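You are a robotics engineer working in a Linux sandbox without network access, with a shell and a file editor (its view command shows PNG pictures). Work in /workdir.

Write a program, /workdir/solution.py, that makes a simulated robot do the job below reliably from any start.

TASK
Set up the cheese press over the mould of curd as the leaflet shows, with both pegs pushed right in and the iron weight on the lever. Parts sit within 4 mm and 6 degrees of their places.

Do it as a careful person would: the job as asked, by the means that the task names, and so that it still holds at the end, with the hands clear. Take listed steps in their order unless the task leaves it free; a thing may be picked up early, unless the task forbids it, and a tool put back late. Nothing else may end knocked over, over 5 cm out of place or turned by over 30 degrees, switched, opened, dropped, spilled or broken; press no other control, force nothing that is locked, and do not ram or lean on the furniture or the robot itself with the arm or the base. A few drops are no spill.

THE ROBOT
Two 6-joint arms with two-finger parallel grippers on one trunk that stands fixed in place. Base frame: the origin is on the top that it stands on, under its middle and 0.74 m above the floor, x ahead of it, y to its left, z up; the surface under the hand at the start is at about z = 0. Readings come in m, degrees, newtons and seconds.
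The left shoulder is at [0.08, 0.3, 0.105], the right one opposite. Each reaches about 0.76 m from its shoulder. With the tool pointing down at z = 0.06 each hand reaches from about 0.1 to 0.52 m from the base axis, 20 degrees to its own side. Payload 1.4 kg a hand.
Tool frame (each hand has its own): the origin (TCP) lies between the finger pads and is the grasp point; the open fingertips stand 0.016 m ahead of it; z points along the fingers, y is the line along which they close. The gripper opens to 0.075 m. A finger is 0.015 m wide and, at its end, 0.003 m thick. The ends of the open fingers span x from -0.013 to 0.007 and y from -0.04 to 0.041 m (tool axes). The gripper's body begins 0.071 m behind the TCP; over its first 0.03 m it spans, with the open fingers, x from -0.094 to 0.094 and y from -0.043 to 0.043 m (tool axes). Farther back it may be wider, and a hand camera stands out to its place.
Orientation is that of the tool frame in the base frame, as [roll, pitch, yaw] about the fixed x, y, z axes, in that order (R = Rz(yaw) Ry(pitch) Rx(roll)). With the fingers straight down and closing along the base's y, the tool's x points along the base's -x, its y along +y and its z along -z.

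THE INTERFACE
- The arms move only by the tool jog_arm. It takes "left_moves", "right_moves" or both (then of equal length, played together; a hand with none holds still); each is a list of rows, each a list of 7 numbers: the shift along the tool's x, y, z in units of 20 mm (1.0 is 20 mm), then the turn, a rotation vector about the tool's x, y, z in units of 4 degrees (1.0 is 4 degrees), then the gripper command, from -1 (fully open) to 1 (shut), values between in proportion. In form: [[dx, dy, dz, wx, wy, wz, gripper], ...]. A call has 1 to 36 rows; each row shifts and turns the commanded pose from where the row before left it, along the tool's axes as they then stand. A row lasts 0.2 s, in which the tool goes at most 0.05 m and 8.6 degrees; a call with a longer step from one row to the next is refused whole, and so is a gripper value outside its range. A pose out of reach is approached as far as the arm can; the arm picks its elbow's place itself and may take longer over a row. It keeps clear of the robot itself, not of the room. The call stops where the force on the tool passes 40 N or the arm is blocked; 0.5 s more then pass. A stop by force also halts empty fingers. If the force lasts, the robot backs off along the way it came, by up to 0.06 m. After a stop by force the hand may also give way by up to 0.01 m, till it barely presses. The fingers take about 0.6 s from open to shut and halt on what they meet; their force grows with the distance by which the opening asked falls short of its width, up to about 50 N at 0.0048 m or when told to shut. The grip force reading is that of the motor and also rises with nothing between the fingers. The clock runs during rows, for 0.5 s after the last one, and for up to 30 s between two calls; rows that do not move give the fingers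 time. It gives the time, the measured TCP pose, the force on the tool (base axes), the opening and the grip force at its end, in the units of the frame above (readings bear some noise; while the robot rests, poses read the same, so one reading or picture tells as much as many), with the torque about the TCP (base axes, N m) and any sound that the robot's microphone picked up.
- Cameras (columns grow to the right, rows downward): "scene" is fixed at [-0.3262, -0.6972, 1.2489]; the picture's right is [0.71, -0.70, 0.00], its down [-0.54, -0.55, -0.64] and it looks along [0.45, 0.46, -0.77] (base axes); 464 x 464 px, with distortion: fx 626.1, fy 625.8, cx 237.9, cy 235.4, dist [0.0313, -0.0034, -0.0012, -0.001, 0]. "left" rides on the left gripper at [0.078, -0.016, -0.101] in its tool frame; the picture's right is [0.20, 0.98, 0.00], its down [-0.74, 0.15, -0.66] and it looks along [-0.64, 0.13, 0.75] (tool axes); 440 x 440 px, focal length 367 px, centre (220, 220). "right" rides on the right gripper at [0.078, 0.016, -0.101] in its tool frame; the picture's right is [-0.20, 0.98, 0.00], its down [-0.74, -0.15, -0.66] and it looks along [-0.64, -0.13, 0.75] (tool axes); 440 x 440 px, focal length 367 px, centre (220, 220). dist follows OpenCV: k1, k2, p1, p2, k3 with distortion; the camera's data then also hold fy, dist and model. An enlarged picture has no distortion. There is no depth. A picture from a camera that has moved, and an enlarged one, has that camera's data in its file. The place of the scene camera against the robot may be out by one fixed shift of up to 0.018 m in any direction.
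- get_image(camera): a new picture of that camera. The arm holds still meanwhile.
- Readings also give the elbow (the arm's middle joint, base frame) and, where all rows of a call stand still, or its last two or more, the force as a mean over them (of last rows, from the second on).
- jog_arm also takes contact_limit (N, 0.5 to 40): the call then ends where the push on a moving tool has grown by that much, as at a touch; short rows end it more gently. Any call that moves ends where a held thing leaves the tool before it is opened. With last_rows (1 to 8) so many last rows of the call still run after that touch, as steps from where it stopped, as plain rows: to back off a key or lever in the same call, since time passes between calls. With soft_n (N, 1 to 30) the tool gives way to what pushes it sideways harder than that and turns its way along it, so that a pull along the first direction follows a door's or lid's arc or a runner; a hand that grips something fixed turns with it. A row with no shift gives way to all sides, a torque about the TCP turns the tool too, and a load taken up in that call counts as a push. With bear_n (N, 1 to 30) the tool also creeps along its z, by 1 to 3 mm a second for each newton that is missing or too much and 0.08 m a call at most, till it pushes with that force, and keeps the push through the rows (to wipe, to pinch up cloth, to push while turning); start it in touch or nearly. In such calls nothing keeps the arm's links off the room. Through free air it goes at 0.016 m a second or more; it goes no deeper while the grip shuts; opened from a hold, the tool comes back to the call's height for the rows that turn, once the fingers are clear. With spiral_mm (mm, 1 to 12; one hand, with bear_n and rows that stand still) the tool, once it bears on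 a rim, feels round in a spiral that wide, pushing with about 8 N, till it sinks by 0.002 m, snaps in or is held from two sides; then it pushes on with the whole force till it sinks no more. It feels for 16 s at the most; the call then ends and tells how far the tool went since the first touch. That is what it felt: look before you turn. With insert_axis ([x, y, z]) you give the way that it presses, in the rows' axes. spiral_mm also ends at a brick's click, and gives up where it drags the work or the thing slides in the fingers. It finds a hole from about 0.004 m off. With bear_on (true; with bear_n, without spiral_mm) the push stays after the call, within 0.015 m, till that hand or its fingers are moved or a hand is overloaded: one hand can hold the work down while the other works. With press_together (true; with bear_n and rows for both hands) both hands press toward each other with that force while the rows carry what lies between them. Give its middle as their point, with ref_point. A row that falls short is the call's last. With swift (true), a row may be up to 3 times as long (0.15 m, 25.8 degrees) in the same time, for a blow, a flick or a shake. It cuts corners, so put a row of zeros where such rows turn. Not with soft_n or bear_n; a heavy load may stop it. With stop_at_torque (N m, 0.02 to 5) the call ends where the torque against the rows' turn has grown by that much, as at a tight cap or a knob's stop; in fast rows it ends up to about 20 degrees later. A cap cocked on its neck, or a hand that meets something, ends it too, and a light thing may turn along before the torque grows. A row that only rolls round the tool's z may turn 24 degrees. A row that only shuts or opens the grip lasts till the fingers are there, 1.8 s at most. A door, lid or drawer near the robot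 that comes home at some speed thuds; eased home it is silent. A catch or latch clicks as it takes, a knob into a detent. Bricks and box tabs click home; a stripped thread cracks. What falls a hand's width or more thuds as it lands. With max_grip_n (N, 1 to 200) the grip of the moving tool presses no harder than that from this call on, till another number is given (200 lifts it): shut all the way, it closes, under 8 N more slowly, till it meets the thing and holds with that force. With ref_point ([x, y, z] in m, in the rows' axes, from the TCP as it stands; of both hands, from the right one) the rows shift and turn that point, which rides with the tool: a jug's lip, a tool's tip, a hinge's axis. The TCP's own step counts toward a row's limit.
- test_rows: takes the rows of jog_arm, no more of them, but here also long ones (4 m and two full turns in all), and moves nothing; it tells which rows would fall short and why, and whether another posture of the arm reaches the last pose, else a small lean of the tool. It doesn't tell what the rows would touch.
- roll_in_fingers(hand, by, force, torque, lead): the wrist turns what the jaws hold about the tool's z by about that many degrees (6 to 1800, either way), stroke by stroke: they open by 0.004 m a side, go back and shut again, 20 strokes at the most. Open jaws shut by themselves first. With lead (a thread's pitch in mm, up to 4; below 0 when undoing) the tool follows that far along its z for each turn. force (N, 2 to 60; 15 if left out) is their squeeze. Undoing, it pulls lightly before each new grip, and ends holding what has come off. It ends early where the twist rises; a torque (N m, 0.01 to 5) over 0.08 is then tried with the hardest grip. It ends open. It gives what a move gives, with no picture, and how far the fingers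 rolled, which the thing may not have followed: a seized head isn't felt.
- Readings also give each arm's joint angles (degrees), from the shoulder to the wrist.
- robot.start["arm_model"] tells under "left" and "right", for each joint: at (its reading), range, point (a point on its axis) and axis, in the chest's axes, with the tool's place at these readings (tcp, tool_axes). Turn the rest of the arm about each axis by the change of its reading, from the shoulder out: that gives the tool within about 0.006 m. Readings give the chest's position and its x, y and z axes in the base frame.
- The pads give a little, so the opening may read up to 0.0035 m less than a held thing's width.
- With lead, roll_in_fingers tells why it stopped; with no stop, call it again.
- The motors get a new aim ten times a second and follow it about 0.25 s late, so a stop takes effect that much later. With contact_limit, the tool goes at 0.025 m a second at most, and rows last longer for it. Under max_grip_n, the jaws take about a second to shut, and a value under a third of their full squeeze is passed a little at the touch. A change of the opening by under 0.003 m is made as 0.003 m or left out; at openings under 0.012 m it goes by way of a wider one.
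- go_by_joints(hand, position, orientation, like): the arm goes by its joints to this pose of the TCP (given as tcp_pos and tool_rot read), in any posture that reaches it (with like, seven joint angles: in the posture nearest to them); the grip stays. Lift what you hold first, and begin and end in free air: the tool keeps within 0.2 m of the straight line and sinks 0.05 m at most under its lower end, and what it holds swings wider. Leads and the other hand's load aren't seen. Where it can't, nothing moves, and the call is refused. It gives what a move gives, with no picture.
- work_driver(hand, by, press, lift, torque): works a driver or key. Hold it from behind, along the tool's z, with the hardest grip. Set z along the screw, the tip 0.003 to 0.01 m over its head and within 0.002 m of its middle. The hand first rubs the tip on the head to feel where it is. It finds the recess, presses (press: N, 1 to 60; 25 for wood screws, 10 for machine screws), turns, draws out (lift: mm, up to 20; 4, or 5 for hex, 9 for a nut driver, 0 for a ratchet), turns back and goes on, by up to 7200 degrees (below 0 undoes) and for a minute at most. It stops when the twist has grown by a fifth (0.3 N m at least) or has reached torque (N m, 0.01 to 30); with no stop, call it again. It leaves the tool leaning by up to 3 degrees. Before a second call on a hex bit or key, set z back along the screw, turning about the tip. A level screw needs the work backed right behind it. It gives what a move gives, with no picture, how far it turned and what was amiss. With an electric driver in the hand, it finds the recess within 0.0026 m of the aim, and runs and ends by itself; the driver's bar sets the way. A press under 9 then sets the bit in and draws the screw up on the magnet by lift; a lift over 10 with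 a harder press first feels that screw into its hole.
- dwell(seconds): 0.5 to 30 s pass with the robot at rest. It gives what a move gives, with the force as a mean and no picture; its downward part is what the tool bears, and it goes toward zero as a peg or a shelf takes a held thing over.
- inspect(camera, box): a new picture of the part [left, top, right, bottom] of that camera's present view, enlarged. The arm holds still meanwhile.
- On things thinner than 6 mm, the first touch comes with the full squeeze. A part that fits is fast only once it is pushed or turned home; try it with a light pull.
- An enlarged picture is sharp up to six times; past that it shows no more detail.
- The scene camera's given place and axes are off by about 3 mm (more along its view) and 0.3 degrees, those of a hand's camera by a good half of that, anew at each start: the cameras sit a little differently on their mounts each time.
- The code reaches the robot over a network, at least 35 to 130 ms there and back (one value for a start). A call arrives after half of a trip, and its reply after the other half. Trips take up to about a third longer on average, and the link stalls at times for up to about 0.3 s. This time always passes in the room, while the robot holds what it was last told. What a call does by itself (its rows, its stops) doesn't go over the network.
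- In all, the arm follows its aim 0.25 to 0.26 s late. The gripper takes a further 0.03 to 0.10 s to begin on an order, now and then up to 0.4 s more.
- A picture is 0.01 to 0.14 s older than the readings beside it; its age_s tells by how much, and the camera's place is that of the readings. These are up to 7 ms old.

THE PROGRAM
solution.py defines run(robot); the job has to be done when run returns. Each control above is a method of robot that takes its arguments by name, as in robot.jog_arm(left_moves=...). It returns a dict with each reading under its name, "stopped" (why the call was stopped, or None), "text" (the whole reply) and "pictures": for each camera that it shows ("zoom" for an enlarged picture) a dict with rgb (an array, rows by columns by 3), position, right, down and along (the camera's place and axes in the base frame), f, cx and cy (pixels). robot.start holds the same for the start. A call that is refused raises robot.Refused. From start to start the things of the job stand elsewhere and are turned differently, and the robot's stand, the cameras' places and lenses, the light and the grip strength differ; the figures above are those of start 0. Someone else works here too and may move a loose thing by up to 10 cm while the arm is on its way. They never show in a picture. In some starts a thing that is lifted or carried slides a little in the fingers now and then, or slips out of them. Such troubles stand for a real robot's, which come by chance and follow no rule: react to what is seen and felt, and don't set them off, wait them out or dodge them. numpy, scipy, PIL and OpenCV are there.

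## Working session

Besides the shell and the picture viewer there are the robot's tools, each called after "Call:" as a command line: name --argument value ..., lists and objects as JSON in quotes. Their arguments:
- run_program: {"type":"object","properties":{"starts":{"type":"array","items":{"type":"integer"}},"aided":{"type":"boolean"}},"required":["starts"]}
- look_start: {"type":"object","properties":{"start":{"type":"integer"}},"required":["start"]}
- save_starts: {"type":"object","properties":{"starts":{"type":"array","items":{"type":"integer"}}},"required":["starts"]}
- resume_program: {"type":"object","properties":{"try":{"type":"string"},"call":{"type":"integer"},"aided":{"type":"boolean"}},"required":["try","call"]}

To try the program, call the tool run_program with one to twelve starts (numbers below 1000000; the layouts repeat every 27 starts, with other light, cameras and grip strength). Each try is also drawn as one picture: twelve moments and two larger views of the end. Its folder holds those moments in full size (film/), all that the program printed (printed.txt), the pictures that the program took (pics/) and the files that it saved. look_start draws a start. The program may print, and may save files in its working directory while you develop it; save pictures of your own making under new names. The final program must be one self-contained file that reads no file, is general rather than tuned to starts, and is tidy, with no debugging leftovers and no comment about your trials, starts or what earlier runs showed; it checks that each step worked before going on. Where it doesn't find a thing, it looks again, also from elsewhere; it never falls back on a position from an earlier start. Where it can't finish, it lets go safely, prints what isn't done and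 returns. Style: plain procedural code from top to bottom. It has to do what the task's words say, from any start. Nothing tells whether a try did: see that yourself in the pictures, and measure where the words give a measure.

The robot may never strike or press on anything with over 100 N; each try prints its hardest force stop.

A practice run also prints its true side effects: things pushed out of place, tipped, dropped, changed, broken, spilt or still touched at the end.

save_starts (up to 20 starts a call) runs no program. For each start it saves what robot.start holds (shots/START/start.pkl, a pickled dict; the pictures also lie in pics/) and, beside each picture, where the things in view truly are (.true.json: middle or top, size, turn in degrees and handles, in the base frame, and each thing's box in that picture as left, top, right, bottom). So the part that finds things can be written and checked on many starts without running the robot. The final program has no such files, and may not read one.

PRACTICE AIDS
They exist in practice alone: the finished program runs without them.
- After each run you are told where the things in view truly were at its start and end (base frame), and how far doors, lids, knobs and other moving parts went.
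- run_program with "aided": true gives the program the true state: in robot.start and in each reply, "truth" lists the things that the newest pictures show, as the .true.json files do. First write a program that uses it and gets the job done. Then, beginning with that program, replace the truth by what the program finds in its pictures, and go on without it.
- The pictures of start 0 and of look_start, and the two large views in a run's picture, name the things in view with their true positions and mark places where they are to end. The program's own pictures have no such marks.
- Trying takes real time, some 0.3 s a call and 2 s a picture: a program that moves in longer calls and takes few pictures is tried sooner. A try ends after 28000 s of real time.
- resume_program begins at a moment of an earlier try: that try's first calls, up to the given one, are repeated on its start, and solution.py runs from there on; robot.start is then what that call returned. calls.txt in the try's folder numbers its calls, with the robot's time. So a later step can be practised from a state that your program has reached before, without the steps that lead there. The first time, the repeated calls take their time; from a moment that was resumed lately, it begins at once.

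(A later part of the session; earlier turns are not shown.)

```bash
cd /workdir && cat src/p6_motion.py src/p9_job.py
```

```text
# ---------------------------------------------------------------- moving
#
# The joints are springs with friction: the aim sent to them differs from the posture
# wanted by the sag under the load and by the friction's band.

def aim_for(w, hand, q):
    return q - load_torques(w, hand, links(hand, q)) / STIFFNESS + w["bias"][hand]


def rows_for(w, hand, aims, split=True):
    """The rows of jog_arm that lead through these aims."""
    grip = 1.0 if w["held"][hand] else float(1 - 2 * w["opening"][hand] / OPEN)
    rows, last = [], w["aim"][hand]
    for aim in np.clip(aims, LOW - DEG, HIGH + DEG):
        far, turn = gap(tool_pose(hand, last), tool_pose(hand, aim))
        count = int(max(far / 0.042, turn / (7.5 * DEG)) * split) + 1
        T = tool_pose(hand, np.linspace(last, aim, count + 1))
        for step in inverse(T[:-1]) @ T[1:]:
            rows.append((to_twist(step) / np.repeat([0.02, 4 * DEG], 3)).tolist() + [grip])
        last = aim
    return rows, last


def send(w, hand, aims):
    """Plays the aims, one a row; False if the robot stopped on the way."""
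    rows, last = rows_for(w, hand, aims)
    for k in range(0, len(rows), 36):
        reply = take_in(w, w["robot"].jog_arm(**{hand + "_moves": rows[k:k + 36]}))
        if reply["stopped"]:
            note(w, "STOPPED", reply["stopped"])  # DEV
            lose_aim(w, hand)
            return False
    w["aim"][hand] = last
    return True


def lose_aim(w, hand):
    """After a stop, or at a joint's end, the robot aims at where it is."""
    if w["held"][hand] and not holds(w, hand):
        w["load"][hand] = (0.0, np.zeros(3))
    w["bias"][hand] = np.zeros(6)
    w["aim"][hand] = aim_for(w, hand, w["q"][hand])


def eased(length, speed):
    t = np.linspace(0, 1, int(length / speed / 0.2) + 3)[1:]
    return t * t * (3 - 2 * t)


def stays_upright(w, name):
    return name in UPRIGHT and where(w, name)[2, 2] > np.cos(18 * DEG)


def travel(w, hand, goal):
    """Takes the arm through free air to a posture; False if there is no way."""
    name = w["held"][hand]
    upright = w["frames"][name][1][:3, 2] if stays_upright(w, name) else None
    if name and not holds(w, hand):
        return False
    if np.isnan(goal).any() or room(space_for(w, hand), goal[None])[0] < 0:
        note(w, "GOAL not free", hand, goal / DEG)  # DEV
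        return False
    for wanted in (0.035, 0.022, 0.022, 0.012):
        path = find_path(space_for(w, hand), w["q"][hand], goal, wanted, upright)
        note(w, "path", hand, wanted, path and len(path))  # DEV
        if path is None:
            continue
        speed = (0.14 if w["held"][hand] else 0.22) * (1 if wanted > 0.03 else 0.6)
        q = np.vstack([a + eased(np.linalg.norm((b - a) * LEVERS), speed)[:, None] * (b - a)
                       for a, b in zip(path, path[1:])])
        aims = aim_for(w, hand, q)
        trial = rows_for(w, hand, aims[::-(len(aims) // 36 + 1)][::-1], split=False)[0]
        if would_fall_short(w, hand, trial):
            if joint_room(w["q"][hand]) < 6 * DEG:
                lose_aim(w, hand)
            continue
        if dev_drop(w, hand, aims):  # DEV
            return False  # DEV
        if not send(w, hand, aims + FRICTION * np.tanh((goal - path[-2]) / DEG)):
            return False
        miss = goal - w["q"][hand]
        note(w, "arrived", hand, miss / DEG)  # DEV
        if np.linalg.norm(miss * LEVERS) < 0.03:
            w["bias"][hand] = w["bias"][hand] + 0.5 * miss
            return True
        lose_aim(w, hand)
    return False


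def would_fall_short(w, hand, rows):
    try:
        reply = w["robot"].test_rows(**{hand + "_moves": rows})
    except w["robot"].Refused:
        return False
    if hand + " hand would fall short" in reply:  # DEV
        note(w, "SHORT", reply["text"])  # DEV
    return hand + " hand would fall short" in reply


def glide(w, hand, T, speed=0.04):
    """Moves the tool straight to T; the friction is met as each joint sets off."""
    start = where(w, hand)
    far, turn = gap(start, T)
    shares = eased(max(far, 0.2 * turn), speed)
    q = reading_for(w, hand, np.array([between(start, T, s) for s in shares]))
    if np.isnan(q).any() or abs(np.diff(q, axis=0, prepend=w["q"][hand][None])).max() > 0.3:
        note(w, "GLIDE out of reach")  # DEV
        return False
    lag = w["aim"][hand] - aim_for(w, hand, w["q"][hand])
    low, high = np.minimum(lag, -FRICTION), np.maximum(lag, FRICTION)
    aims = []
    for posture, step in zip(q, np.diff(q, axis=0, prepend=w["q"][hand][None])):
        lag = np.clip(lag + 3 * step, low, high)
        aims.append(aim_for(w, hand, posture) + lag)
    return send(w, hand, aims)


def push_on(w, hand, way=np.zeros(3)):
    """The force that the arm's springs put on the tool, beyond what it takes to carry its load along a way."""
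    q = w["q"][hand]
    arms = np.array([torques(hand, links(hand, q), (0, 0, 0), axis) for axis in np.eye(3)]).T
    step = np.nan_to_num(joints_for(hand, moved(tool_pose(hand, q), 0.003 * way)) - q)
    lag = (w["aim"][hand] - aim_for(w, hand, q)) / FRICTION - np.tanh(step / (0.15 * DEG))
    return np.linalg.lstsq(arms / (FRICTION * STIFFNESS)[:, None], lag, rcond=None)[0]


def nudge(w, hand, T, enough=0.0008, tries=3):
    """Adds what is missing to the aim till the tool is at T, or is held back."""
    for _ in range(tries):
        far, turn = gap(where(w, hand), T)
        miss = reading_for(w, hand, T) - w["q"][hand]
        if max(far, 0.12 * turn) < enough or not abs(miss).max() < 0.2:
            break
        if np.linalg.norm(push_on(w, hand)) > 8 + 0.5 * w["load"][hand][0]:
            break
        send(w, hand, [w["aim"][hand] + miss])


def relax(w, hand):
    """Takes all push off the arm where it stands."""
    send(w, hand, np.linspace(w["aim"][hand], aim_for(w, hand, w["q"][hand]), 4)[1:])


def work_fingers(w, hand, rows=4):
    return send(w, hand, [w["aim"][hand]] * rows)


def park(w, hand):
    return abs(w["q"][hand] - PARK).max() < 0.05 or travel(w, hand, PARK)


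def set_opening(w, hand, opening):
    """Chooses the fingers' opening for the next moves; a hand that has no room for it leaves its place first."""
    changed = dict(w, opening={**w["opening"], hand: opening})
    before, after = (room(space_for(state, hand), w["q"][hand][None])[0] for state in (w, changed))
    if after < min(before - 0.002, 0.012):
        park(w, hand)
    w["opening"][hand] = opening


def make_way(w, hand):
    """Parks the other arm, unless it holds something."""
    if not w["held"][OTHER[hand]]:
        park(w, OTHER[hand])


def rise(w, hand):
    """Lifts a hand straight up from among the things, tilting it no more than its wrist needs."""
    start = tool_pose(hand, w["q"][hand])
    axis = unit(np.cross(start[:3, 3] - shoulder(hand), UP))
    T = np.tile(start, (70, 1, 1))
    T[:, :3, :3] = Rotation.from_rotvec(np.outer(np.arange(len(T)) * DEG, axis)).as_matrix() @ start[:3, :3]
    way = []
    for height in eased(0.25, 0.07) * max(TALLEST + 0.08 - start[2, 3], 0):
        q = joints_for(hand, moved(T, height * UP))
        way += list(q[joint_room(q) > DEG][:1])
    free = room(space_for(w, hand), np.array([w["q"][hand]] + way))
    way = way[:np.argmax(np.r_[free[1:] < min(free[0] - 0.002, 0.01), True])]
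    return bool(way) and send(w, hand, way)


def around(point, reach):
    return point + reach * np.vstack([np.eye(3), -np.eye(3)])


def doubt_after(w, hand, q, names, points, spread):
    """How unsure the offset between the named things would be after a look from this posture."""
    w = dict(w, q={**w["q"], hand: q})
    square, T = window(w, hand, names[-1], points), where(w, CAMERAS[hand])
    if square is None:
        return spread
    noise = np.zeros((3, 3))
    for name in names:
        marks = marks_due(w, hand, square, name)
        across = marks["normal"] @ T[:3, :2].T * (np.sqrt(marks["length"]) / marks["X"][:, 2])[:, None]
        noise += np.linalg.inv(across.T @ across * 2000 + np.eye(3) * 1e4) + np.eye(3) * 0.0002 ** 2
    return spread - spread @ np.linalg.solve(spread + noise, spread)


def go_to_any(w, hand, postures):
    return any(travel(w, hand, reading_for(w, hand, tool_pose(hand, q))) for q in postures[:3])


def facing(w, space, point, distances, height):
    """Free postures in which a hand's camera has a point well in view, from above some height."""
    rng, hand = w["rng"], space["hand"]
    ahead = distances[:, None] * rng.normal((0, -0.2, 1), (0.13, 0.07, 0), (len(distances), 3))
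    T = tool_pose(hand, rng.uniform(LOW, HIGH, (len(ahead), 6)))
    T[:, :3, 3] = point - np.einsum("nij,nj->ni", T[:, :3, :3], apply(w["frames"][CAMERAS[hand]][1], ahead))
    q = joints_for(hand, T)
    q = q[(joint_room(q) > 8 * DEG) & (T[:, 2, 3] > height)][:700]
    return q[room(space, q) > 0.036][:40] if len(q) else q


def overlook(w, spot, points, weights):
    """Takes the camera of an empty hand high over a spot, to where it sees most of the points."""
    choices = []
    for hand in (hand for hand in HANDS if not w["held"][hand]):
        set_opening(w, hand, OPEN)
        parked = dict(w, q={other: w["q"][other] if w["held"][other] else PARK for other in HANDS})
        q = facing(w, space_for(parked, hand), spot, w["rng"].uniform(0.4, 0.65, 60000), TALLEST + 0.04)
        gains = np.array([in_sight(dict(w, q={**parked["q"], hand: reading_for(w, hand, T)}), hand, points) @ weights
                          * (T[2, 3] / np.linalg.norm(T[:3, 3] - spot)) ** 0.5 for T in tool_pose(hand, q)])
        choices.append((gains.max(initial=0) * w["rng"].uniform(0.8, 1), hand, q[np.argsort(-gains)]))
    _, hand, postures = max(choices)
    note(w, "overlook", spot / MM, [(round(g, 1), len(q)) for g, _, q in choices], weights.sum())  # DEV
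    make_way(w, hand)
    go_to_any(w, hand, postures)
    return hand


def watch(w, hand, names, points, spread, keep_off=np.zeros((0, 4))):
    """Takes an empty hand's camera to where it best tells these points of the last named thing."""
    set_opening(w, hand, OPEN)
    space = space_for(w, hand)
    space["robot"] = np.vstack([space["robot"], keep_off])
    q = facing(w, space, apply(where(w, names[-1]), points.mean(0)), 0.18 + w["rng"].exponential(0.08, 12000), 0.05)
    costs = [np.sqrt(np.trace(doubt_after(w, hand, posture, names, points, spread)))
             * (1 + 0.2 * np.linalg.norm((posture - w["q"][hand]) * LEVERS)) for posture in q]
    note(w, "watch", hand, names, len(q), np.sqrt(np.trace(spread)) / MM, np.sort(costs)[:3] / MM)  # DEV
    return go_to_any(w, hand, q[np.argsort(costs)])
# ---------------------------------------------------------------- handling things

def tool_for(w, name, T):
    """The pose of the tool that has the held thing at T."""
    return T @ inverse(w["frames"][name][1])


def go(w, hand, T):
    """Takes the tool through free air to a pose, with the other arm out of the way."""
    make_way(w, hand)
    goal = reading_for(w, hand, T)
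    if travel(w, hand, goal) or (not w["held"][hand] and park(w, hand) and travel(w, hand, goal)):
        return True
    shun(w, hand, goal)
    return False


def holds(w, hand):
    """Whether the fingers stand as far apart as the thing between them is wide."""
    width = GRASPS[w["held"][hand]]["width"][w["grasp"][hand]["row"]]
    return max(width - 0.006, 0.0012) < w["width"][hand] < width + 0.004


def open_hand(w, hand):
    """Takes all push off, opens the fingers and draws them back."""
    w["load"][hand] = (0.0, np.zeros(3))
    relax(w, hand)
    w["held"][hand] = None
    work_fingers(w, hand, 5)
    start, back = where(w, hand), BACKS[w["grasp"][hand]["back"]]
    return any(glide(w, hand, start @ shift(*share * back)) for share in (1, 0.7, 0.4))


def sight(w, names, cameras):
    """Looks at the last named thing with each camera; one that none of them sees is astray."""
    seen = any([look(w, camera, names, slides=ANY_SLIDE) for camera in cameras])
    if not seen and not holder_of(w, names[-1]):
        w["astray"].add(names[-1])
    return seen


def check_table(w, camera):
    """Looks round, and notes loose things that are gone from their places; False if there are any."""
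    for name in look_round(w, camera):
        if look(w, camera, [name], slides=ANY_SLIDE) is False:
            sight(w, [name], [other for other in CAMERAS if other != camera])
    return not w["astray"]


def let_go(w, name, parent):
    """Leaves a held thing where it is, and checks that it stays."""
    hand = holder_of(w, name)
    rehang(w, name, parent, doubt(1, 1))
    if "peg" in name and is_entered(w, name):
        parent, seat = SEATS[name][:2]
        set_frame(w, name, parent, seat @ shift(z=-off_line(w, name)[0]), doubt((0.4, 0.4, 2), 1))
    open_hand(w, hand)
    return sight(w, [name] if parent == "room" else [parent, name], (hand, OTHER[hand], "scene"))


def approach(w, name, grasp):
    """Takes the open fingers round a thing, watching it on the way; False if it moves or is hit."""
    hand, G, back = grasp["hand"], grasp["G"], BACKS[grasp["back"]]
    first = where(w, name) @ G
    if not go(w, hand, first @ shift(*back)) or not check_table(w, hand):
        return False
    if not (look(w, hand, [name], slides=ANY_SLIDE) or sight(w, [name], ["scene"])):
        return False
    if gap(first, where(w, name) @ G)[0] > 0.02:
        return False
    start = where(w, hand)
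    for share in (0.45, 0.2, 0):
        T = where(w, name) @ G @ shift(*share * back)
        if glide(w, hand, T):
            nudge(w, hand, T, *((0.002, 3) if share else (0.001, 5)))
        seen = share < 0.4 or look(w, hand, [name], around(G[:3, 3], 0.06), (3, FAR))
        if seen is None:
            seen = look(w, "scene", [name], slides=ANY_SLIDE)
        off = gap(where(w, hand), where(w, name) @ G @ shift(*share * back))[0]
        note(w, "at grasp", share, to_twist(inverse(T) @ where(w, hand)) / np.repeat([MM, DEG], 3), push_on(w, hand))  # DEV
        if seen is False or off > 0.0045 + 0.012 * share:
            note(w, "BLOCKED", seen, off / MM)  # DEV
            if seen and gap(T, where(w, name) @ G @ shift(*share * back))[0] < 0.004:
                shun(w, hand, w["q"][hand], 1 + int(np.linalg.norm(push_on(w, hand)) > 4))
            relax(w, hand)
            glide(w, hand, start)
            loosen(w, name, wobble(w, name, 2))
            sight(w, [name], [hand])
            return False
    return True


def take(w, name, grasp):
    """Grips a thing, where it stands or in the other hand."""
    hand, G, giver = grasp["hand"], grasp["G"], holder_of(w, name)
    set_opening(w, hand, GRASPS[name]["opening"][grasp["row"]])
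    w["grasp"][hand] = grasp
    note(w, "TAKE", name, hand, G[:3, 3] / MM, (where(w, name) @ G)[:3, 2], grasp["back"])  # DEV
    if not approach(w, name, grasp):
        return False
    w["held"][hand] = name
    work_fingers(w, hand, 6)
    note(w, "closed", w["width"][hand] / MM, w["reply"][hand + "_grip_force"])  # DEV
< truncated lines 345-449 >
... hand, 0.0)
    if not go(w, hand, above) or not check_table(w, hand):
        return
    for share in (0, *np.linspace(0, 1, 7)):
        T = between(start, end, share)
        if np.linalg.norm(push_on(w, hand)) > 7 or not glide(w, hand, T, 0.03):
            break
        nudge(w, hand, T, 0.002, 1)
        note(w, "shoving", to_twist(inverse(T) @ where(w, hand))[:3] / MM, push_on(w, hand))  # DEV
    way = (end - start)[:3, 3]
    done = np.clip(1 - gap(where(w, hand), end)[0] / np.linalg.norm(way), 0, 1)
    if np.linalg.norm(push_on(w, hand)) > 5:
        w["barred"].append(unit(way))
    relax(w, hand)
    glide(w, hand, moved(where(w, hand), 0.05 * UP - 0.01 * unit(way)))
    w["frames"][name] = ("room", between(where(w, name), after, done))
    loosen(w, name, wobble(w, name, 10))
    w["faith"][name] = 0.5 * SURE
    if not survey(w, name, 1):
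        w["astray"].add(name)


# ---------------------------------------------------------------- seating a part

def look_at_leads(w, name, cameras):
    for camera, (point, meets, reach) in itertools.product(cameras, LEADS[name]):
        look(w, camera, [meets, name], around(point, reach))


def hover(w, name, left):
    """The tool pose that has the part this far before its seat."""
    return tool_for(w, name, before_seat(w, name, left))


def stroke_balls(w, name, share=1):
    """The room that the arm with this part needs to seat it and to go a share of its way back."""
    hand = holder_of(w, name)
    back = shift(*share * BACKS[w["grasp"][hand]["back"]])
    way = reading_for(w, hand, np.array([where(w, hand), hover(w, name, 0), hover(w, name, 0) @ back]))
    return body_balls(w, hand, way[~np.isnan(way).any(1)]).reshape(-1, 4)


def line_up(w, name, left):
    """Brings a held part to this distance before its seat, watched from as many sides as it takes."""
    hand = holder_of(w, name)
    helper = OTHER[hand]
    look_at_leads(w, name, (hand, "scene"))
    for attempt in range(5):
        glide(w, hand, hover(w, name, left + 0.003 * (attempt == 0)), 0.025)
        if attempt:
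            nudge(w, hand, hover(w, name, left), 0.0006)
            look_at_leads(w, name, [helper, hand] if w["held"][helper] else [helper])
        doubts = [lead_doubt(w, name, point, meets) for point, meets, _ in LEADS[name]]
        k = np.argmax([np.trace(spread) for spread in doubts])
        sure = np.trace(doubts[k]) < 0.0006 ** 2
        note(w, "line up", name, np.array(off_line(w, name)) / MM, np.sqrt(np.trace(doubts[k])) / MM)  # DEV
        if (attempt == 0 or not sure) and attempt < 4 and not w["held"][helper]:
            point, meets, reach = LEADS[name][k]
            watch(w, helper, [meets, name], around(point, reach), doubts[k], stroke_balls(w, name))
            look_round(w, helper)
            look_at_leads(w, name, [helper])
        elif off_line(w, name)[1] < 0.001 and abs(off_line(w, name)[0] - left) < 0.002:
            return True
    return off_line(w, name)[1] < 0.002


def drive(w, name, left):
    """Moves a held part in till that much of the way is left; False if that takes force.
    Short steps before the seat's mouth let the joints' friction settle."""
    hand = holder_of(w, name)
    way = seat_of(w, name)[:3, :3] @ way_in(name)
    step = 0.004
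    for _ in range(40):
        now = off_line(w, name)[0]
        note(w, "drive", np.array(off_line(w, name)) / MM, round(push_on(w, hand, way) @ way, 1), push_on(w, hand), np.round(gap(where(w, name), seat_of(w, name))[1] / DEG, 1))  # DEV
        if now < left + 0.001:
            return True
        if (push_on(w, hand, way) @ way > SEATS[name][3]
                or not glide(w, hand, hover(w, name, max(now - step, left - 0.001)), 0.025)):
            break
        careful = name == "short peg" or now > SEATS[name][2]
        step = np.clip(1.5 * (now - off_line(w, name)[0]), 0.003, 0.005 if careful else 0.015)
    return False


def take_lever(w, hand):
    """The free hand grips the lever; where the hand with the peg bars its way, that one makes room."""
    other, back = OTHER[hand], w["q"][OTHER[hand]]
    stroke, grasps = stroke_balls(w, "short peg", 0), levelling_grasps(w, hand, 200)
    values = np.array([all_told(grasp["value"], room_between(grasp["balls"], stroke) / 0.025 - 0.2)
                       for grasp in grasps])
    best = [grasps[k] for k in np.argsort(-values)[:3] if values[k] > 0]
    if not best or any(take(w, "lever", grasp) for grasp in best[:2]):
        return bool(best)
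    return park(w, other) and any(take(w, "lever", grasp) for grasp in best) and travel(w, other, back)


def hold_level(w, hand):
    """Holds the lever with its hole before that of the post."""
    if not w["held"][hand] and not take_lever(w, hand):
        return False
    for _ in range(4):
        for camera in HANDS:
            look(w, camera, ["drilled post", "lever"], around(PIVOT[:3, 3], 0.05))
        goal = seat_of(w, "lever") @ PIVOT @ spin(1, -0.5 * DEG) @ inverse(PIVOT)
        miss = apply(inverse(goal @ PIVOT) @ where(w, "lever"), PIVOT[:3, 3])
        note(w, "LEVEL", miss / MM, to_twist(inverse(goal) @ where(w, "lever"))[3:] / DEG, push_on(w, hand))  # DEV
        if np.hypot(miss[0], miss[2]) < 0.001:
            break
        glide(w, hand, tool_for(w, "lever", goal), 0.015)
        nudge(w, hand, tool_for(w, "lever", goal), 0.0005, 2)
    return np.hypot(miss[0], miss[2]) < 0.0025


def leave_lever(w):
    hand = holder_of(w, "lever")
    if hand:
        let_go(w, "lever", "drilled post")
        park(w, hand)


def enter(w, name):
    """Lines a held part up and starts it into its seat, drawing back where it catches."""
    hand, depth = holder_of(w, name), SEATS[name][2]
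    bite = 0.023 if name == "short peg" else min(depth, 0.009)
    for _ in range(3):
        loosen(w, name, wobble(w, name, 0.7))
        if not holds(w, hand) or not line_up(w, name, depth + 0.008):
            return False
        if name == "short peg" and not (hold_level(w, OTHER[hand]) and line_up(w, name, depth + 0.009)):
            return False
        if drive(w, name, depth - bite):
            look_at_leads(w, name, HANDS if w["held"][OTHER[hand]] else [OTHER[hand]])
            if off_line(w, name)[0] < depth - bite + 0.004:
                return True
        note(w, "CAUGHT", name)  # DEV
        relax(w, hand)
        glide(w, hand, hover(w, name, depth + 0.011), 0.025)
    return False


def examine(w, name):
    """Looks at a part in its seat from more sides, till its place there is sure."""
    anchor = SEATS[name][0]
    for hand in sorted(HANDS, key=lambda hand: gap(where(w, hand), where(w, name))[0]) * 2:
        spread = lead_doubt(w, name, MIDDLE[name], anchor, 0)
        note(w, "EXAMINE", name, np.array(off_line(w, name)) / MM, np.sqrt(np.trace(spread)) / MM)  # DEV
        if np.trace(spread) > 0.0007 ** 2 and not w["held"][hand]:
            watch(w, hand, [anchor, name], CORNERS[name], spread)
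            look_round(w, hand)
            look(w, hand, [anchor, name])


def press_in(w, name, left):
    """Takes an entered part on till that much of its way is left, and lets go."""
    hand = holder_of(w, name)
    for _ in range(3):
        drive(w, name, left or (-0.003 if "peg" in name else 0.001))
        loosen(w, name, wobble(w, name, 0.5))
        look_at_leads(w, name, [OTHER[hand]])
        look(w, OTHER[hand], [name])
        note(w, "driven", np.array(off_line(w, name)) / MM)  # DEV
        if off_line(w, name)[0] < left + 0.002:
            break
    if name == "short peg":
        leave_lever(w)
    let_go(w, name, SEATS[name][0])
    if not left and not is_home(w, name):
        examine(w, name)
    note(w, "RESULT", name, to_twist(inverse(seat_of(w, name)) @ where(w, name)) / np.repeat([MM, DEG], 3), is_home(w, name))  # DEV


def put_in(w, name, route):
    """Takes a held part to its seat, sets it in and lets go."""
    hand, depth = adopt(w, name, route), SEATS[name][2]
    note(w, "PUT IN", name, hand, hover(w, name, 0)[:3, 2], reading_for(w, hand, hover(w, name, 0)) / DEG)  # DEV
    if any(go(w, hand, hover(w, name, depth + extra)) for extra in (0.025, 0.012)) and check_table(w, "scene"):
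        if enter(w, name):
            press_in(w, name, route["left"])
        else:
            shun(w, hand, reading_for(w, hand, hover(w, name, depth)))
    if name == "short peg":
        leave_lever(w)
    dev_truth(w)  # DEV


# ---------------------------------------------------------------- the job

def keep_track(w, name):
    """Finds again whatever has left the fingers or been moved; False if the named thing or the base is gone."""
    hand = holder_of(w, name)
    if hand and not holds(w, hand):
        note(w, "LOST", name)  # DEV
        rehang(w, name, "room", doubt(20, 20))
        open_hand(w, hand)
        w["astray"].add(name)
    check_table(w, "scene")
    w["astray"] |= {name, "base"} - set(w["frames"])
    gone = [other for other in SEARCH_ORDER if other in w["astray"] and not seek(w, other)]
    w["astray"].clear()
    return name not in gone and "base" not in gone


def fit_home(w, name):
    """Does one step of the leaflet, and again till the part is seen in its seat."""
    w["step"], w["shunned"], w["barred"] = name, dict.fromkeys(HANDS, ()), []
    for attempt in range(24):
        if not keep_track(w, name):
            return False
        if is_home(w, name):
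            return True
        if "peg" in name and not holder_of(w, name) and is_entered(w, name):
            grasp = plan_slide(w, name, where(w, name), seat_of(w, name))
            note(w, "FINISH", name, grasp["value"], grasp["share"])  # DEV
            if grasp["value"] > 0 and take(w, name, grasp):
                press_in(w, name, (1 - grasp["share"]) * off_line(w, name)[0])
            continue
        route = plan_step(w, name)
        note(w, "ROUTE", name, *([route["value"], route["drawn"], route["left"]] if route else []))  # DEV
        if route is None or (route["value"] < 0.06 and attempt % 2):
            (put_away if holder_of(w, name) else shove)(w, name)
        elif route["drawn"]:
            if pick_up(w, name, route["draw"], route["drawn"] * route["draw"]["share"] * unit(freeing(w, name))):
                let_go(w, name, "peg block")
        elif "pick" in route and not pick_up(w, name, route["pick"], freeing(w, name)):
            continue
        elif route["station"] is not None:
            (hand_over if route["in air"] else set_down)(w, name, route)
        elif "pick" not in route:
            put_in(w, name, route)
    return False


def centre_mould(w):
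    """The mould has play in the dish: slides it to the middle by the knob of the follower."""
    for _ in range(3):
        loosen(w, "mould", wobble(w, "mould", 2))
        for camera in CAMERAS:
            look(w, camera, ["base", "mould"])
        examine(w, "mould")
        miss = (seat_of(w, "mould") - where(w, "mould"))[:3, 3] * [1, 1, 0]
        note(w, "CENTRE", miss / MM)  # DEV
        if np.linalg.norm(miss) < 0.0017:
            break
        goal = moved(seat_of(w, "follower"), 0.8 * miss + 0.001 * UP)
        grasps = sliding_grasps(w, "follower", where(w, "follower"), goal)
        if grasps and take(w, "follower", grasps[0]):
            hand = grasps[0]["hand"]
            for T in (moved(goal, 0.0015 * unit(miss)), goal):
                glide(w, hand, tool_for(w, "follower", T), 0.01)
                nudge(w, hand, tool_for(w, "follower", T), 0.0006)
            parent, T = w["frames"]["mould"]
            w["frames"]["mould"] = (parent, T @ shift(*miss @ where(w, "mould")[:3, :3]))
            loosen(w, "mould", wobble(w, "mould", 2))
            let_go(w, "follower", "mould")
    return fit_home(w, "follower")


def move_on_table(w, name, routes):
    """Takes a thing to the first of these places that it gets to."""
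    for route in routes[:1] + routes[:4]:
        if not keep_track(w, name):
            return False
        if holder_of(w, name) or pick_up(w, name, route["pick"], freeing(w, name)):
            if set_down(w, name, route):
                return True
    return not holder_of(w, name) or put_away(w, name)


def put_away(w, name):
    """Sets a held thing down at the nearest free place, or lets it go from as low as it can."""
    for height in (0, 0.01, 0.03):
        routes = routes_to_table(w, name, None, 6000, height)
        routes.sort(key=lambda route: hardness(route["value"]) + 10 * gap(route["station"], where(w, name))[0])
        for route in routes[:4]:
            set_down(w, name, route)
            if not holder_of(w, name):
                return True
    return False


def lying_on_base(w):
    boxes = obstacles([("base", where(w, "base"))])
    balls = {name: placed(moved(where(w, name), -0.01 * UP), part_balls(name))
             for name in SEATS if name in w["frames"]}
    return [name for name in balls
            if room_to_things(balls[name][None], boxes)[0] < 0 and balls[name][:, 2].min() > 0.02]


def make_room(w):
    """Clears the base, and moves it if the arms can't work well where it stands."""
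    for name in lying_on_base(w):
        routes = routes_to_table(w, name, way_out_of(w, name))
        move_on_table(w, name, [route for route in routes if gap(route["station"], where(w, "base"))[0] > 0.35])
    if not lying_on_base(w) and all(name in w["frames"] for name in SEATS):
        move_on_table(w, "base", better_sites(w))


def check_press(w):
    """Looks the press over, pushes in what has worked loose, and tells what isn't in its place."""
    for name in w["done"]:
        loosen(w, name, wobble(w, name, 1))
    for name in w["done"][::-1]:
        examine(w, name)
    for name in ("long peg", "short peg", "weight"):
        if name in w["done"] and not is_home(w, name):
            fit_home(w, name)
    for name in w["done"]:  # DEV
        note(w, "CHECK", name, to_twist(inverse(seat_of(w, name)) @ where(w, name)) / np.repeat([MM, DEG], 3), is_home(w, name))  # DEV
    return [name for name in SEATS if name not in w["done"] or not is_home(w, name)]


def run(robot):
    w = new_world(robot)
    dev_begin(w)  # DEV
    for hand in HANDS:
        rise(w, hand)
    w["floor"] = TALLEST
    for hand in HANDS:
        park(w, hand)
    find_all(w)
    w["floor"] = 0.0
    if dev_found(w):  # DEV
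        return  # DEV
    if keep_track(w, "base") and (survey(w, "base", 4) or seek(w, "base")):
        make_room(w)
        dev_truth(w)  # DEV
        for name in SEATS:
            if not fit_home(w, name) or (name == "follower" and not centre_mould(w)):
                break
            w["done"].append(name)
    for hand in HANDS:
        if w["held"][hand] and not put_away(w, w["held"][hand]):
            open_hand(w, hand)
    undone = check_press(w)
    for hand in HANDS:
        park(w, hand)
    print("Not done: " + ", ".join(undone) if undone else "The press is set up.")
    dev_end(w)  # DEV
```

```bash
cd /workdir && cat src/p8_plans.py
```

```text
# ---------------------------------------------------------------- the leaflet's places, and plans

def peg_seat(x, y, z):
    return shift(x * MM, y * MM, z * MM) @ spin(0, -np.pi / 2)


PIVOT = shift(-0.1316, 0, 0.0223)

# In the leaflet's order: what each part sits on, its seat in that one's frame, how far it
# goes in, and the most newtons that it is pushed with.
SEATS = {"dish": ("base", shift(-0.055, 0, 0.046), 0.007, 4),
         "mould": ("base", shift(-0.055, 0, 0.05), 0.014, 4),
         "follower": ("mould", shift(z=0.048), 0.024, 4),
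         "drilled post": ("base", shift(-0.13, 0, 0.0167), 0.03, 5),
         "plain post": ("base", shift(0.02, 0, 0.0167), 0.03, 5),
         "long peg": ("base", peg_seat(-130, -56, 31), 0.0805, 4),
         "rail": ("base", shift(-0.055, 0, 0.1649), 0.09, 4),
         "ram": ("rail", shift(z=-0.0289), 0.0444, 4),
         "lever": ("drilled post", shift(z=0.2161) @ inverse(PIVOT), 0.033, 3),
         "short peg": ("drilled post", peg_seat(0, -14.9, 216.1), 0.0385, 2.5),
         "weight": ("lever", shift(0.1388, 0, 0.036), 0.027, 3)}
POSTS = ("drilled post", "plain post")
HALF_WAY = 0.05

# For each part: the points of it that go in first, what they meet, and how much to picture.
LEADS = {"dish": [((0, 0, 0), "base", 0.07)],
         "mould": [((0, 0, 0.01), "dish", 0.06)],
         "follower": [((0, 0, 0), "mould", 0.05)],
         "drilled post": [((0, 0, 0), "base", 0.04)],
         "plain post": [((0, 0, 0), "base", 0.04)],
         "long peg": [((0, 0, 0.075), "base", 0.04)],
         "rail": [((-0.075, 0, 0), "drilled post", 0.04), ((0.075, 0, 0), "plain post", 0.04)],
         "ram": [((0, 0, 0), "rail", 0.035)],
         "lever": [((-0.132, 0, 0.011), "drilled post", 0.04), ((0.018, 0, 0.011), "plain post", 0.04)],
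         "short peg": [((0, 0, 0.03), "drilled post", 0.035)],
         "weight": [((0, 0, 0.005), "lever", 0.045)]}


def way_in(name):
    return UP if "peg" in name else -UP


def seat_of(w, name):
    """Where a part belongs, in the room; the rail and the lever go by the posts' tops."""
    anchor, T = SEATS[name][:2]
    if name == "mould" == w["step"] and os.path.exists("/workdir/dev/OFFSET"):  # DEV
        T = T @ shift(0.002, -0.002)  # DEV
    if name not in ("rail", "lever"):
        return where(w, anchor) @ T
    base = where(w, "base")
    a, b = (apply(inverse(base) @ where(w, post), (0, 0, 0.2161)) for post in POSTS)
    heading = spin(2, np.arctan2(b[1] - a[1], b[0] - a[0]))
    if name == "rail":
        return base @ shift(*(a + b)[:2] / 2, T[2, 3]) @ heading
    return base @ shift(*a) @ heading @ inverse(PIVOT)


def before_seat(w, name, left):
    """The pose of a part with this much of its way in still to go."""
    return seat_of(w, name) @ shift(*-way_in(name) * left)


def off_line(w, name):
    """How far a part is from its seat along its way in, and how far beside that way."""
    points = np.array([point for point, _, _ in LEADS[name]])
    miss = apply(inverse(seat_of(w, name)) @ where(w, name), points) - points
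    along = miss @ way_in(name)
    return -along.mean(), np.linalg.norm(miss - np.outer(along, way_in(name)), axis=1).max()


def lead_doubt(w, name, point, meets, slack=0.7):
    """The spread of a point against what it meets (room axes), less some along its way in."""
    T = where(w, name)
    across = T[:3, :3] @ (np.eye(3) - slack * np.outer(way_in(name), way_in(name))) @ adjoint(shift(*-np.array(point)))[:3]
    return across @ relative(w, meets, name)[2] @ across.T


def is_entered(w, name):
    left, aside = off_line(w, name)
    return -0.01 < left < SEATS[name][2] and aside < 0.007


def is_home(w, name):
    """Whether a part lies in its seat. The lever has play at its pin and rests on the ram."""
    off = inverse(seat_of(w, name)) @ where(w, name)
    far = np.linalg.norm(apply(off, MIDDLE[name]) - MIDDLE[name])
    loose = name == "lever"
    return (not holder_of(w, name) and far < (0.007 if loose else 0.002 if "peg" in name else 0.0032)
            and off[2, 2] > np.cos((7 if loose else 4) * DEG))


def freeing(w, name):
    """The shift that frees a thing from where it lies."""
    T = where(w, name)
    if name == w["step"] and is_entered(w, name):
        return before_seat(w, name, SEATS[name][2] + 0.012)[:3, 3] - T[:3, 3]
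    if "peg" in name and "peg block" in w["frames"]:
        local = inverse(where(w, "peg block")) @ T
        tip = apply(local, (0, 0, SEATS[name][2]))
        if (abs(tip - MIDDLE["peg block"]) < (0.05, 0.046, 0.018)).all():
            return -where(w, "peg block")[:3, 1] * (tip[1] + 0.053 * np.sign(local[1, 2]))
    return UP * (0.042 if name == "ram" else 0.03)


def way_out_of(w, name, drawn=0):
    by = freeing(w, name)
    return [moved(where(w, name), a) for a in np.linspace(drawn * unit(by), by, 3)]


def way_into(w, name, left=0):
    return [before_seat(w, name, a) for a in np.linspace(left, SEATS[name][2] + 0.012, 3)]


def levelling_grasps(w, hand, count):
    """Grasps that hold the lever level, each with the room that it takes."""
    lever = where(w, "lever")
    grasps = sliding_grasps(w, "lever", lever, seat_of(w, "lever"), [hand], count)
    for grasp in grasps:
        tools = with_backs(lever @ grasp["G"][None], [grasp["back"]])
        grasp["balls"] = swept(w, hand, "lever", [grasp["row"]], tools)[0]
        own_side = SIDE[hand] * (tools[0][0] - lever @ PIVOT)[1, 3]
        grasp["value"] *= np.clip(1 + own_side / 0.15, 0.25, 1)
    return grasps


def company_for(w, hand, name):
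    """For the short peg, the other hand has to hold the lever."""
    return levelling_grasps(w, OTHER[hand], 24) if name == "short peg" else None


def plan_slide(w, name, start, goal, shares=(0.5, 0.2)):
    """The first grasp for sliding a peg to a goal, in one go or more, and how far it slides."""
    plan = dict((sliding_grasps(w, name, start, goal) + [{"value": 0}])[0], share=1)
    for k, share in enumerate(shares):
        if plan["value"] < 1.2 * share:
            middle = between(start, goal, share)
            first = plan_slide(w, name, start, middle, ())
            value = 0.7 * min(first["value"], plan_slide(w, name, middle, goal, shares[:k])["value"])
            if value > plan["value"]:
                plan = dict(first, value=value, share=share)
    return plan


def plan_step(w, name):
    """The best route of a part to its seat. The long peg may be gripped anew half way out or in."""
    company = {hand: company_for(w, hand, name) for hand in HANDS}
    outs, ins = [(0, {"value": 9})], [(0, {"value": 9})]
    if name == "long peg":
        ins.append((HALF_WAY, plan_slide(w, name, before_seat(w, name, HALF_WAY), seat_of(w, name))))
        drawn = np.linalg.norm(freeing(w, name)) - 0.039
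        if not holder_of(w, name) and drawn > 0.01:
            outs.append((drawn, plan_slide(w, name, where(w, name), way_out_of(w, name, drawn)[0])))
    routes = []
    for (drawn, draw), (left, finish) in itertools.product(outs, ins):
        if min(draw["value"], finish["value"]) > 0 and all(route["value"] < 1 for route in routes):
            route = plan_route(w, name, way_out_of(w, name, drawn), way_into(w, name, left), company)
            if route:
                value = min(route["value"], 2 * draw["value"], 2 * finish["value"])
                routes.append(dict(route, value=value * 0.8 ** np.count_nonzero([drawn, left]),
                                   drawn=drawn, draw=draw, left=left))
    return max(routes, key=lambda route: route["value"], default=None)


def best_grip(w, name):
    firsts = first_grasps(w, name, way_out_of(w, name)).values()
    return max(0, *((first["score"] * GRASPS[name]["merit"]).max() for first in firsts))


def pushes(w, name, count):
    """Free straight pushes on the foot of a thing: where each starts and ends, and the thing's pose then."""
    T, rng = where(w, name), w["rng"]
    own, others = obstacles([(name, T)]), obstacles(things(w, name))
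    balls, middle = placed(T, part_balls(name)), apply(T, MIDDLE[name])
    flat = (balls[:, :3] - middle) * [1, 1, 0]
    feet = balls[:, :3] + np.outer(0.006 - balls[:, 3], UP)
    feet, free = feet[feet[:, 2] < feet[:, 2].min() + 0.012], min(room_to_things(balls[None], others)[0], 0.003)
    for foot, side in zip(feet[rng.integers(len(feet), size=count)], rng.integers(4, size=count)):
        way = apply(spin(2, side * np.pi / 2 + side % 2 * rng.uniform(-0.5, 0.5)), np.linalg.svd(flat)[2][0])
        if any(way @ barred > 0.8 for barred in w["barred"]):
            continue
        line = np.c_[foot - np.outer(np.arange(0, 0.4, 0.002), way), np.zeros(200)]
        touch = line[np.argmax(room_to_things(line[:, None], own) > 0.004), :3]
        step, motions = way * rng.uniform(0.025, 0.11) / 6, [np.eye(4)]
        for k in range(6):
            at = touch + k * step
            arm = (at - apply(motions[-1], middle)) * [1, 1, 0]
            turn = np.cross(arm, step)[2] / (arm @ arm + 0.8 * flat.var(0).sum())
            motions.append(shift(*at + step) @ spin(2, turn) @ shift(*-at) @ motions[-1])
        if motions[-1][0, 0] > 0.6 and room_to_things(placed(np.array(motions), balls), others).min() > free - 0.002:
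            yield touch - 0.008 * way, touch + 6 * step, motions[-1] @ T


def plan_shove(w, name):
    """A push with shut fingers to where a thing can be gripped: the hand, its poses, and the thing's."""
    plans, rng = [], w["rng"]
    for (start, end, after), hand in itertools.product(list(pushes(w, name, 150)), HANDS):
        tools = spin(2, rng.uniform(0, 7, 150)) @ spin(1, rng.uniform(2, np.pi, 150)) @ spin(2, rng.uniform(0, 7, 150))
        way = np.array([moved(tools @ shift(z=-0.016), tip) for tip in (start + 0.04 * UP, start, (start + end) / 2, end)])
        score = reach_score(w, hand, way).min(0)
        way, score = way[:, score > 0][:, :30], score[score > 0][:30]
        for T, but in zip(way if len(score) else [], (None, None, name, name)):
            space = dict(space_for(w, hand, but, alone=True), balls=closing_balls(hand, 0, 0), nimble=NIMBLE)
            score = np.minimum(score, (room(space, reading_for(w, hand, T, 1)) - 0.002) / 0.016)
        if len(score) and score.max() > 0 and not w["held"][hand]:
            plans.append((score.max(), hand, way[:, score.argmax()], after))

    def worth(plan):
        grip = best_grip(dict(w, frames={**w["frames"], name: ("room", plan[3])}), name)
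        return all_told(plan[0], grip + 0.1 / (1 + 3 * gap(plan[3], shift(0.3))[0]))

    plans.sort(key=lambda plan: -plan[0] * rng.uniform(0.3, 1))
    return max(plans[:16], key=worth, default=None)


def hardness(score):
    return 1 / (np.maximum(score, 0) + 0.04)


def step_hardness(w, name, site, firsts):
    """About how hard a step would be with the base at this site."""
    w = dict(w, frames=dict(w["frames"], base=("room", site)))
    for earlier in list(SEATS)[:list(SEATS).index(name)]:
        w["frames"][earlier] = ("room", seat_of(w, earlier))
    costs = []
    for hand in HANDS:
        last = ratings(w, hand, name, way_into(w, name), company=company_for(w, hand, name))
        ending = hardness(last["score"] * GRASPS[name]["merit"])
        costs.append((hardness(firsts[hand]["score"]) + ending).min())
        costs.append(min(hardness(first["score"]).min() for first in firsts.values()) + ending.min()
                     + (3 if "peg" in name else 1.5))
    return min(costs)


def better_sites(w):
    """Routes for the base to sites where the arms can build the press with more ease."""
    here = {"station": where(w, "base"), "cost": 0}
    routes = routes_to_table(w, "base", way_out_of(w, "base"), 6000)
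    for route in routes:
        far, turn = gap(here["station"], route["station"])
        route["cost"] = 6 + hardness(route["value"]) + 4 * far + 0.3 * turn
    routes.sort(key=lambda route: route["cost"])
    for name, count in (("long peg", 110), ("lever", 45), ("weight", 34), ("rail", 26), ("short peg", 20),
                        ("plain post", 10), ("drilled post", 8), ("ram", 6), ("mould", 4), ("dish", 4)):
        firsts = first_grasps(w, name, way_out_of(w, name, HALF_WAY if name == "long peg" else 0))
        routes = routes[:count]
        for route in [here] + routes:
            cost = step_hardness(w, name, route["station"], firsts)
            route["cost"] += cost
            route.setdefault("costs", []).append(cost)  # DEV
        routes.sort(key=lambda route: route["cost"])
    for route in [here] + routes[:2]:  # DEV
        note(w, "SITE", route["station"][:2, 3] / MM, round(to_twist(route["station"])[5] / DEG), route["cost"], np.array(route["costs"]))  # DEV
    return [route for route in routes if route["cost"] < here["cost"]]
```

```bash
cd /workdir && sed -n 95,215p src/p9_job.py; cat tools/events.sh tools/story.sh
```

```text
    hand, G, giver = grasp["hand"], grasp["G"], holder_of(w, name)
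    set_opening(w, hand, GRASPS[name]["opening"][grasp["row"]])
    w["grasp"][hand] = grasp
    note(w, "TAKE", name, hand, G[:3, 3] / MM, (where(w, name) @ G)[:3, 2], grasp["back"])  # DEV
    if not approach(w, name, grasp):
        return False
    w["held"][hand] = name
    work_fingers(w, hand, 6)
    note(w, "closed", w["width"][hand] / MM, w["reply"][hand + "_grip_force"])  # DEV
    if not holds(w, hand):
        open_hand(w, hand)
        loosen(w, name, wobble(w, name, 4))
        return False
    off = to_twist(relative(w, hand, name)[0] @ G) * [1, 0, 1, 0, 1, 0]
    T = from_twist(off) @ inverse(G)
    about = adjoint(inverse(T))
    set_frame(w, name, hand, T, about @ doubt((1.5, 1.5, 1.5), (1.5, 2, 1.5)) @ about.T)
    w["load"][hand] = (NEWTONS[name], apply(T, MIDDLE[name]))
    if giver:
        open_hand(w, giver)
    relax(w, hand)
    return True


def straightened(w, name):
    """The pose of a thing; a peg that hangs askew in a hole is set square to it."""
    T, by = where(w, name), freeing(w, name)
    if "peg" not in name or T[:3, 2] @ unit(by) > -0.97:
        return T
    mouth = shift(z=SEATS[name][2] - np.linalg.norm(by) + 0.018)
    return T @ mouth @ from_twist(np.r_[0, 0, 0, np.cross(unit(by), T[:3, 2]) @ T[:3, :3]]) @ inverse(mouth)


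def draw(w, name, start, by):
    """Shifts a held thing straight from its place, and eases it to each side in turn where it sticks."""
    hand, way, length = holder_of(w, name), unit(by), np.linalg.norm(by)
    side = unit(np.cross(way, UP) + (0, 1e-3, 0))
    for aside in 0.002 * np.array([0 * side, np.cross(side, way), side, -side, np.cross(way, side)]):
        done = max((where(w, name) - start)[:3, 3] @ way, 0)
        for far in np.unique(np.minimum(done + np.array([0.008, 0.03, 1]), length)):
            T = tool_for(w, name, moved(start, far * way + aside))
            glide(w, hand, T, 0.025)
            nudge(w, hand, T, 0.002)
            note(w, "lift", to_twist(inverse(T) @ where(w, hand)) / np.repeat([MM, DEG], 3), push_on(w, hand), w["width"][hand] / MM)  # DEV
            if (T - where(w, hand))[:3, 3] @ way > 0.0045 and np.linalg.norm(push_on(w, hand)) > 4:
                note(w, "STUCK", name)  # DEV
                relax(w, hand)
                break
        else:
            return True
    return False


def pick_up(w, name, grasp, by):
    """Grips a thing and frees it along a straight line."""
    hand, parent = grasp["hand"], w["frames"][name][0]
    if not take(w, name, grasp):
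        return False
    if not draw(w, name, straightened(w, name), by):
        shun(w, hand, w["q"][hand])
        let_go(w, name, parent)
        return False
    for camera in (hand, "scene"):
        look(w, camera, [name], slides=ANY_SLIDE)
    return holds(w, hand)


def adopt(w, name, route):
    """Of the ways in which a held thing looks the same, goes by the one that the route has."""
    hand, T = w["frames"][name]
    turned = min(symmetries(name), key=lambda S: gap(T @ S, inverse(route["G"]))[1])
    rehang(w, name, hand, wobble(w, name, 0.5), turned)
    w["grasp"][hand]["back"] = route["back"]
    return hand


def set_down(w, name, route):
    """Stands a held thing on the table."""
    hand, station = adopt(w, name, route), route["station"]
    note(w, "SET DOWN", name, hand, station[:3, 3] / MM)  # DEV
    if not any(go(w, hand, tool_for(w, name, moved(station, height * UP))) for height in (0.04, 0.025)):
        return False
    loosen(w, name, wobble(w, name, 0.7))
    look(w, "scene", [name])
    if not check_table(w, hand) or not holds(w, hand):
        return False
    for height in (0.008, -0.002):
        glide(w, hand, tool_for(w, name, moved(station, height * UP)), 0.02)
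        nudge(w, hand, tool_for(w, name, moved(station, height * UP)))
    open_hand(w, hand)
    stand_at(w, name, station, 3)
    return sight(w, [name], (hand, "scene"))


def hand_over(w, name, route):
    """Gives a held thing to the other hand."""
    hand = adopt(w, name, route)
    note(w, "HAND OVER", name, hand, route["station"][:3, 3] / MM)  # DEV
    if not go(w, hand, route["station"] @ route["G"]) or not holds(w, hand):
        return False
    nudge(w, hand, route["station"] @ route["G"], 0.003)
    loosen(w, name, wobble(w, name, 0.7))
    look(w, "scene", [name], slides=ANY_SLIDE)
    return take(w, name, route["next"])


def shove(w, name):
    """Pushes a thing that lies on the table, and can't be gripped there, to a better place."""
    plan = plan_shove(w, name) if w["frames"][name][0] == "room" and best_grip(w, name) < 0.2 else None
    if plan is None:
        return
    _, hand, (above, start, _, end), after = plan
    note(w, "SHOVE", name, hand, start[:3, 3] / MM, end[:3, 3] / MM)  # DEV
    set_opening(w, hand, 0.0)
    if not go(w, hand, above) or not check_table(w, hand):
        return
    for share in (0, *np.linspace(0, 1, 7)):
        T = between(start, end, share)
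        if np.linalg.norm(push_on(w, hand)) > 7 or not glide(w, hand, T, 0.03):
            break
        nudge(w, hand, T, 0.002, 1)
for d in runs/$1_*; do echo "== ${d#runs/} $(tail -1 $d/printed.txt | cut -c1-80)"; grep -a "CAUGHT\|BLOCKED\|LOST\|SEEK\|STOPPED\|SHORT\|GOAL\|GLIDE\|CHECK.*False\|RESULT.*False\|SHOVE\|STUCK\|slid 45\|FELL" $d/log.txt | grep -a -v "BAD" | cut -c1-7,14-${2:-70} | sed 's/  */ /g' | head -${3:-14} | tr '\n' ';'; echo; done
grep "[A-Z][A-Z][A-Z]" $1/log.txt | grep -v "TRUTH\|BAD\|weigh \|FOUND\|TOUR\|find \|SITE" | cut -c1-7,14-${2:-110}
```

```bash
cd /workdir && grep -n "joint_room" src/*.py; ls runs | tail -8; grep -a -n "PUT IN short" runs/028_start*/log.txt
```

```text
src/p1_geometry.py:160:def joint_room(q):
src/p6_motion.py:74:            if joint_room(w["q"][hand]) < 6 * DEG:
src/p6_motion.py:176:        way += list(q[joint_room(q) > DEG][:1])
src/p6_motion.py:211:    q = q[(joint_room(q) > 8 * DEG) & (T[:, 2, 3] > height)][:700]
src/p7_grasps.py:95:    score = np.minimum((np.minimum(joint_room(q), stretch) - DEG) / (10 * DEG), 1)
027_start26
027_start5
028_start25
028_start34
028_start35
028_start39
028_start53
028_start57
runs/028_start25/log.txt:2111:1611.2   472 PUT IN short peg left [ 0.2 -1.   0. ] [ 43.9 -17.3 151.3 -41.9  55.6 -92.8]
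runs/028_start35/log.txt:2027:1423.0   477 PUT IN short peg left [ 0.2 -1.   0. ] [ 46.1  -2.8 139.2 -46.1  57.6 -90.1]
runs/028_start39/log.txt:1748:1283.3   366 PUT IN short peg left [ 0.6  0.1 -0.8] [-14.8  -1.9  85.   66.7  89.1 -35. ]
runs/028_start53/log.txt:2562:1806.7   468 PUT IN short peg left [ 0.3 -0.9 -0. ] [ 54.4 -15.  148.3 -44.2  73.6 -90.3]
runs/028_start53/log.txt:2736:1966.0   491 PUT IN short peg left [ 0.3 -0.9 -0.3] [ 52.7 -19.2 135.2 -11.1  69.8 -97.5]
runs/028_start57/log.txt:1814:1369.1   432 PUT IN short peg right [ 0.3  0.5 -0.8] [ 90.6  -9.4  91.7  66.8 108.6 -32.9]
```

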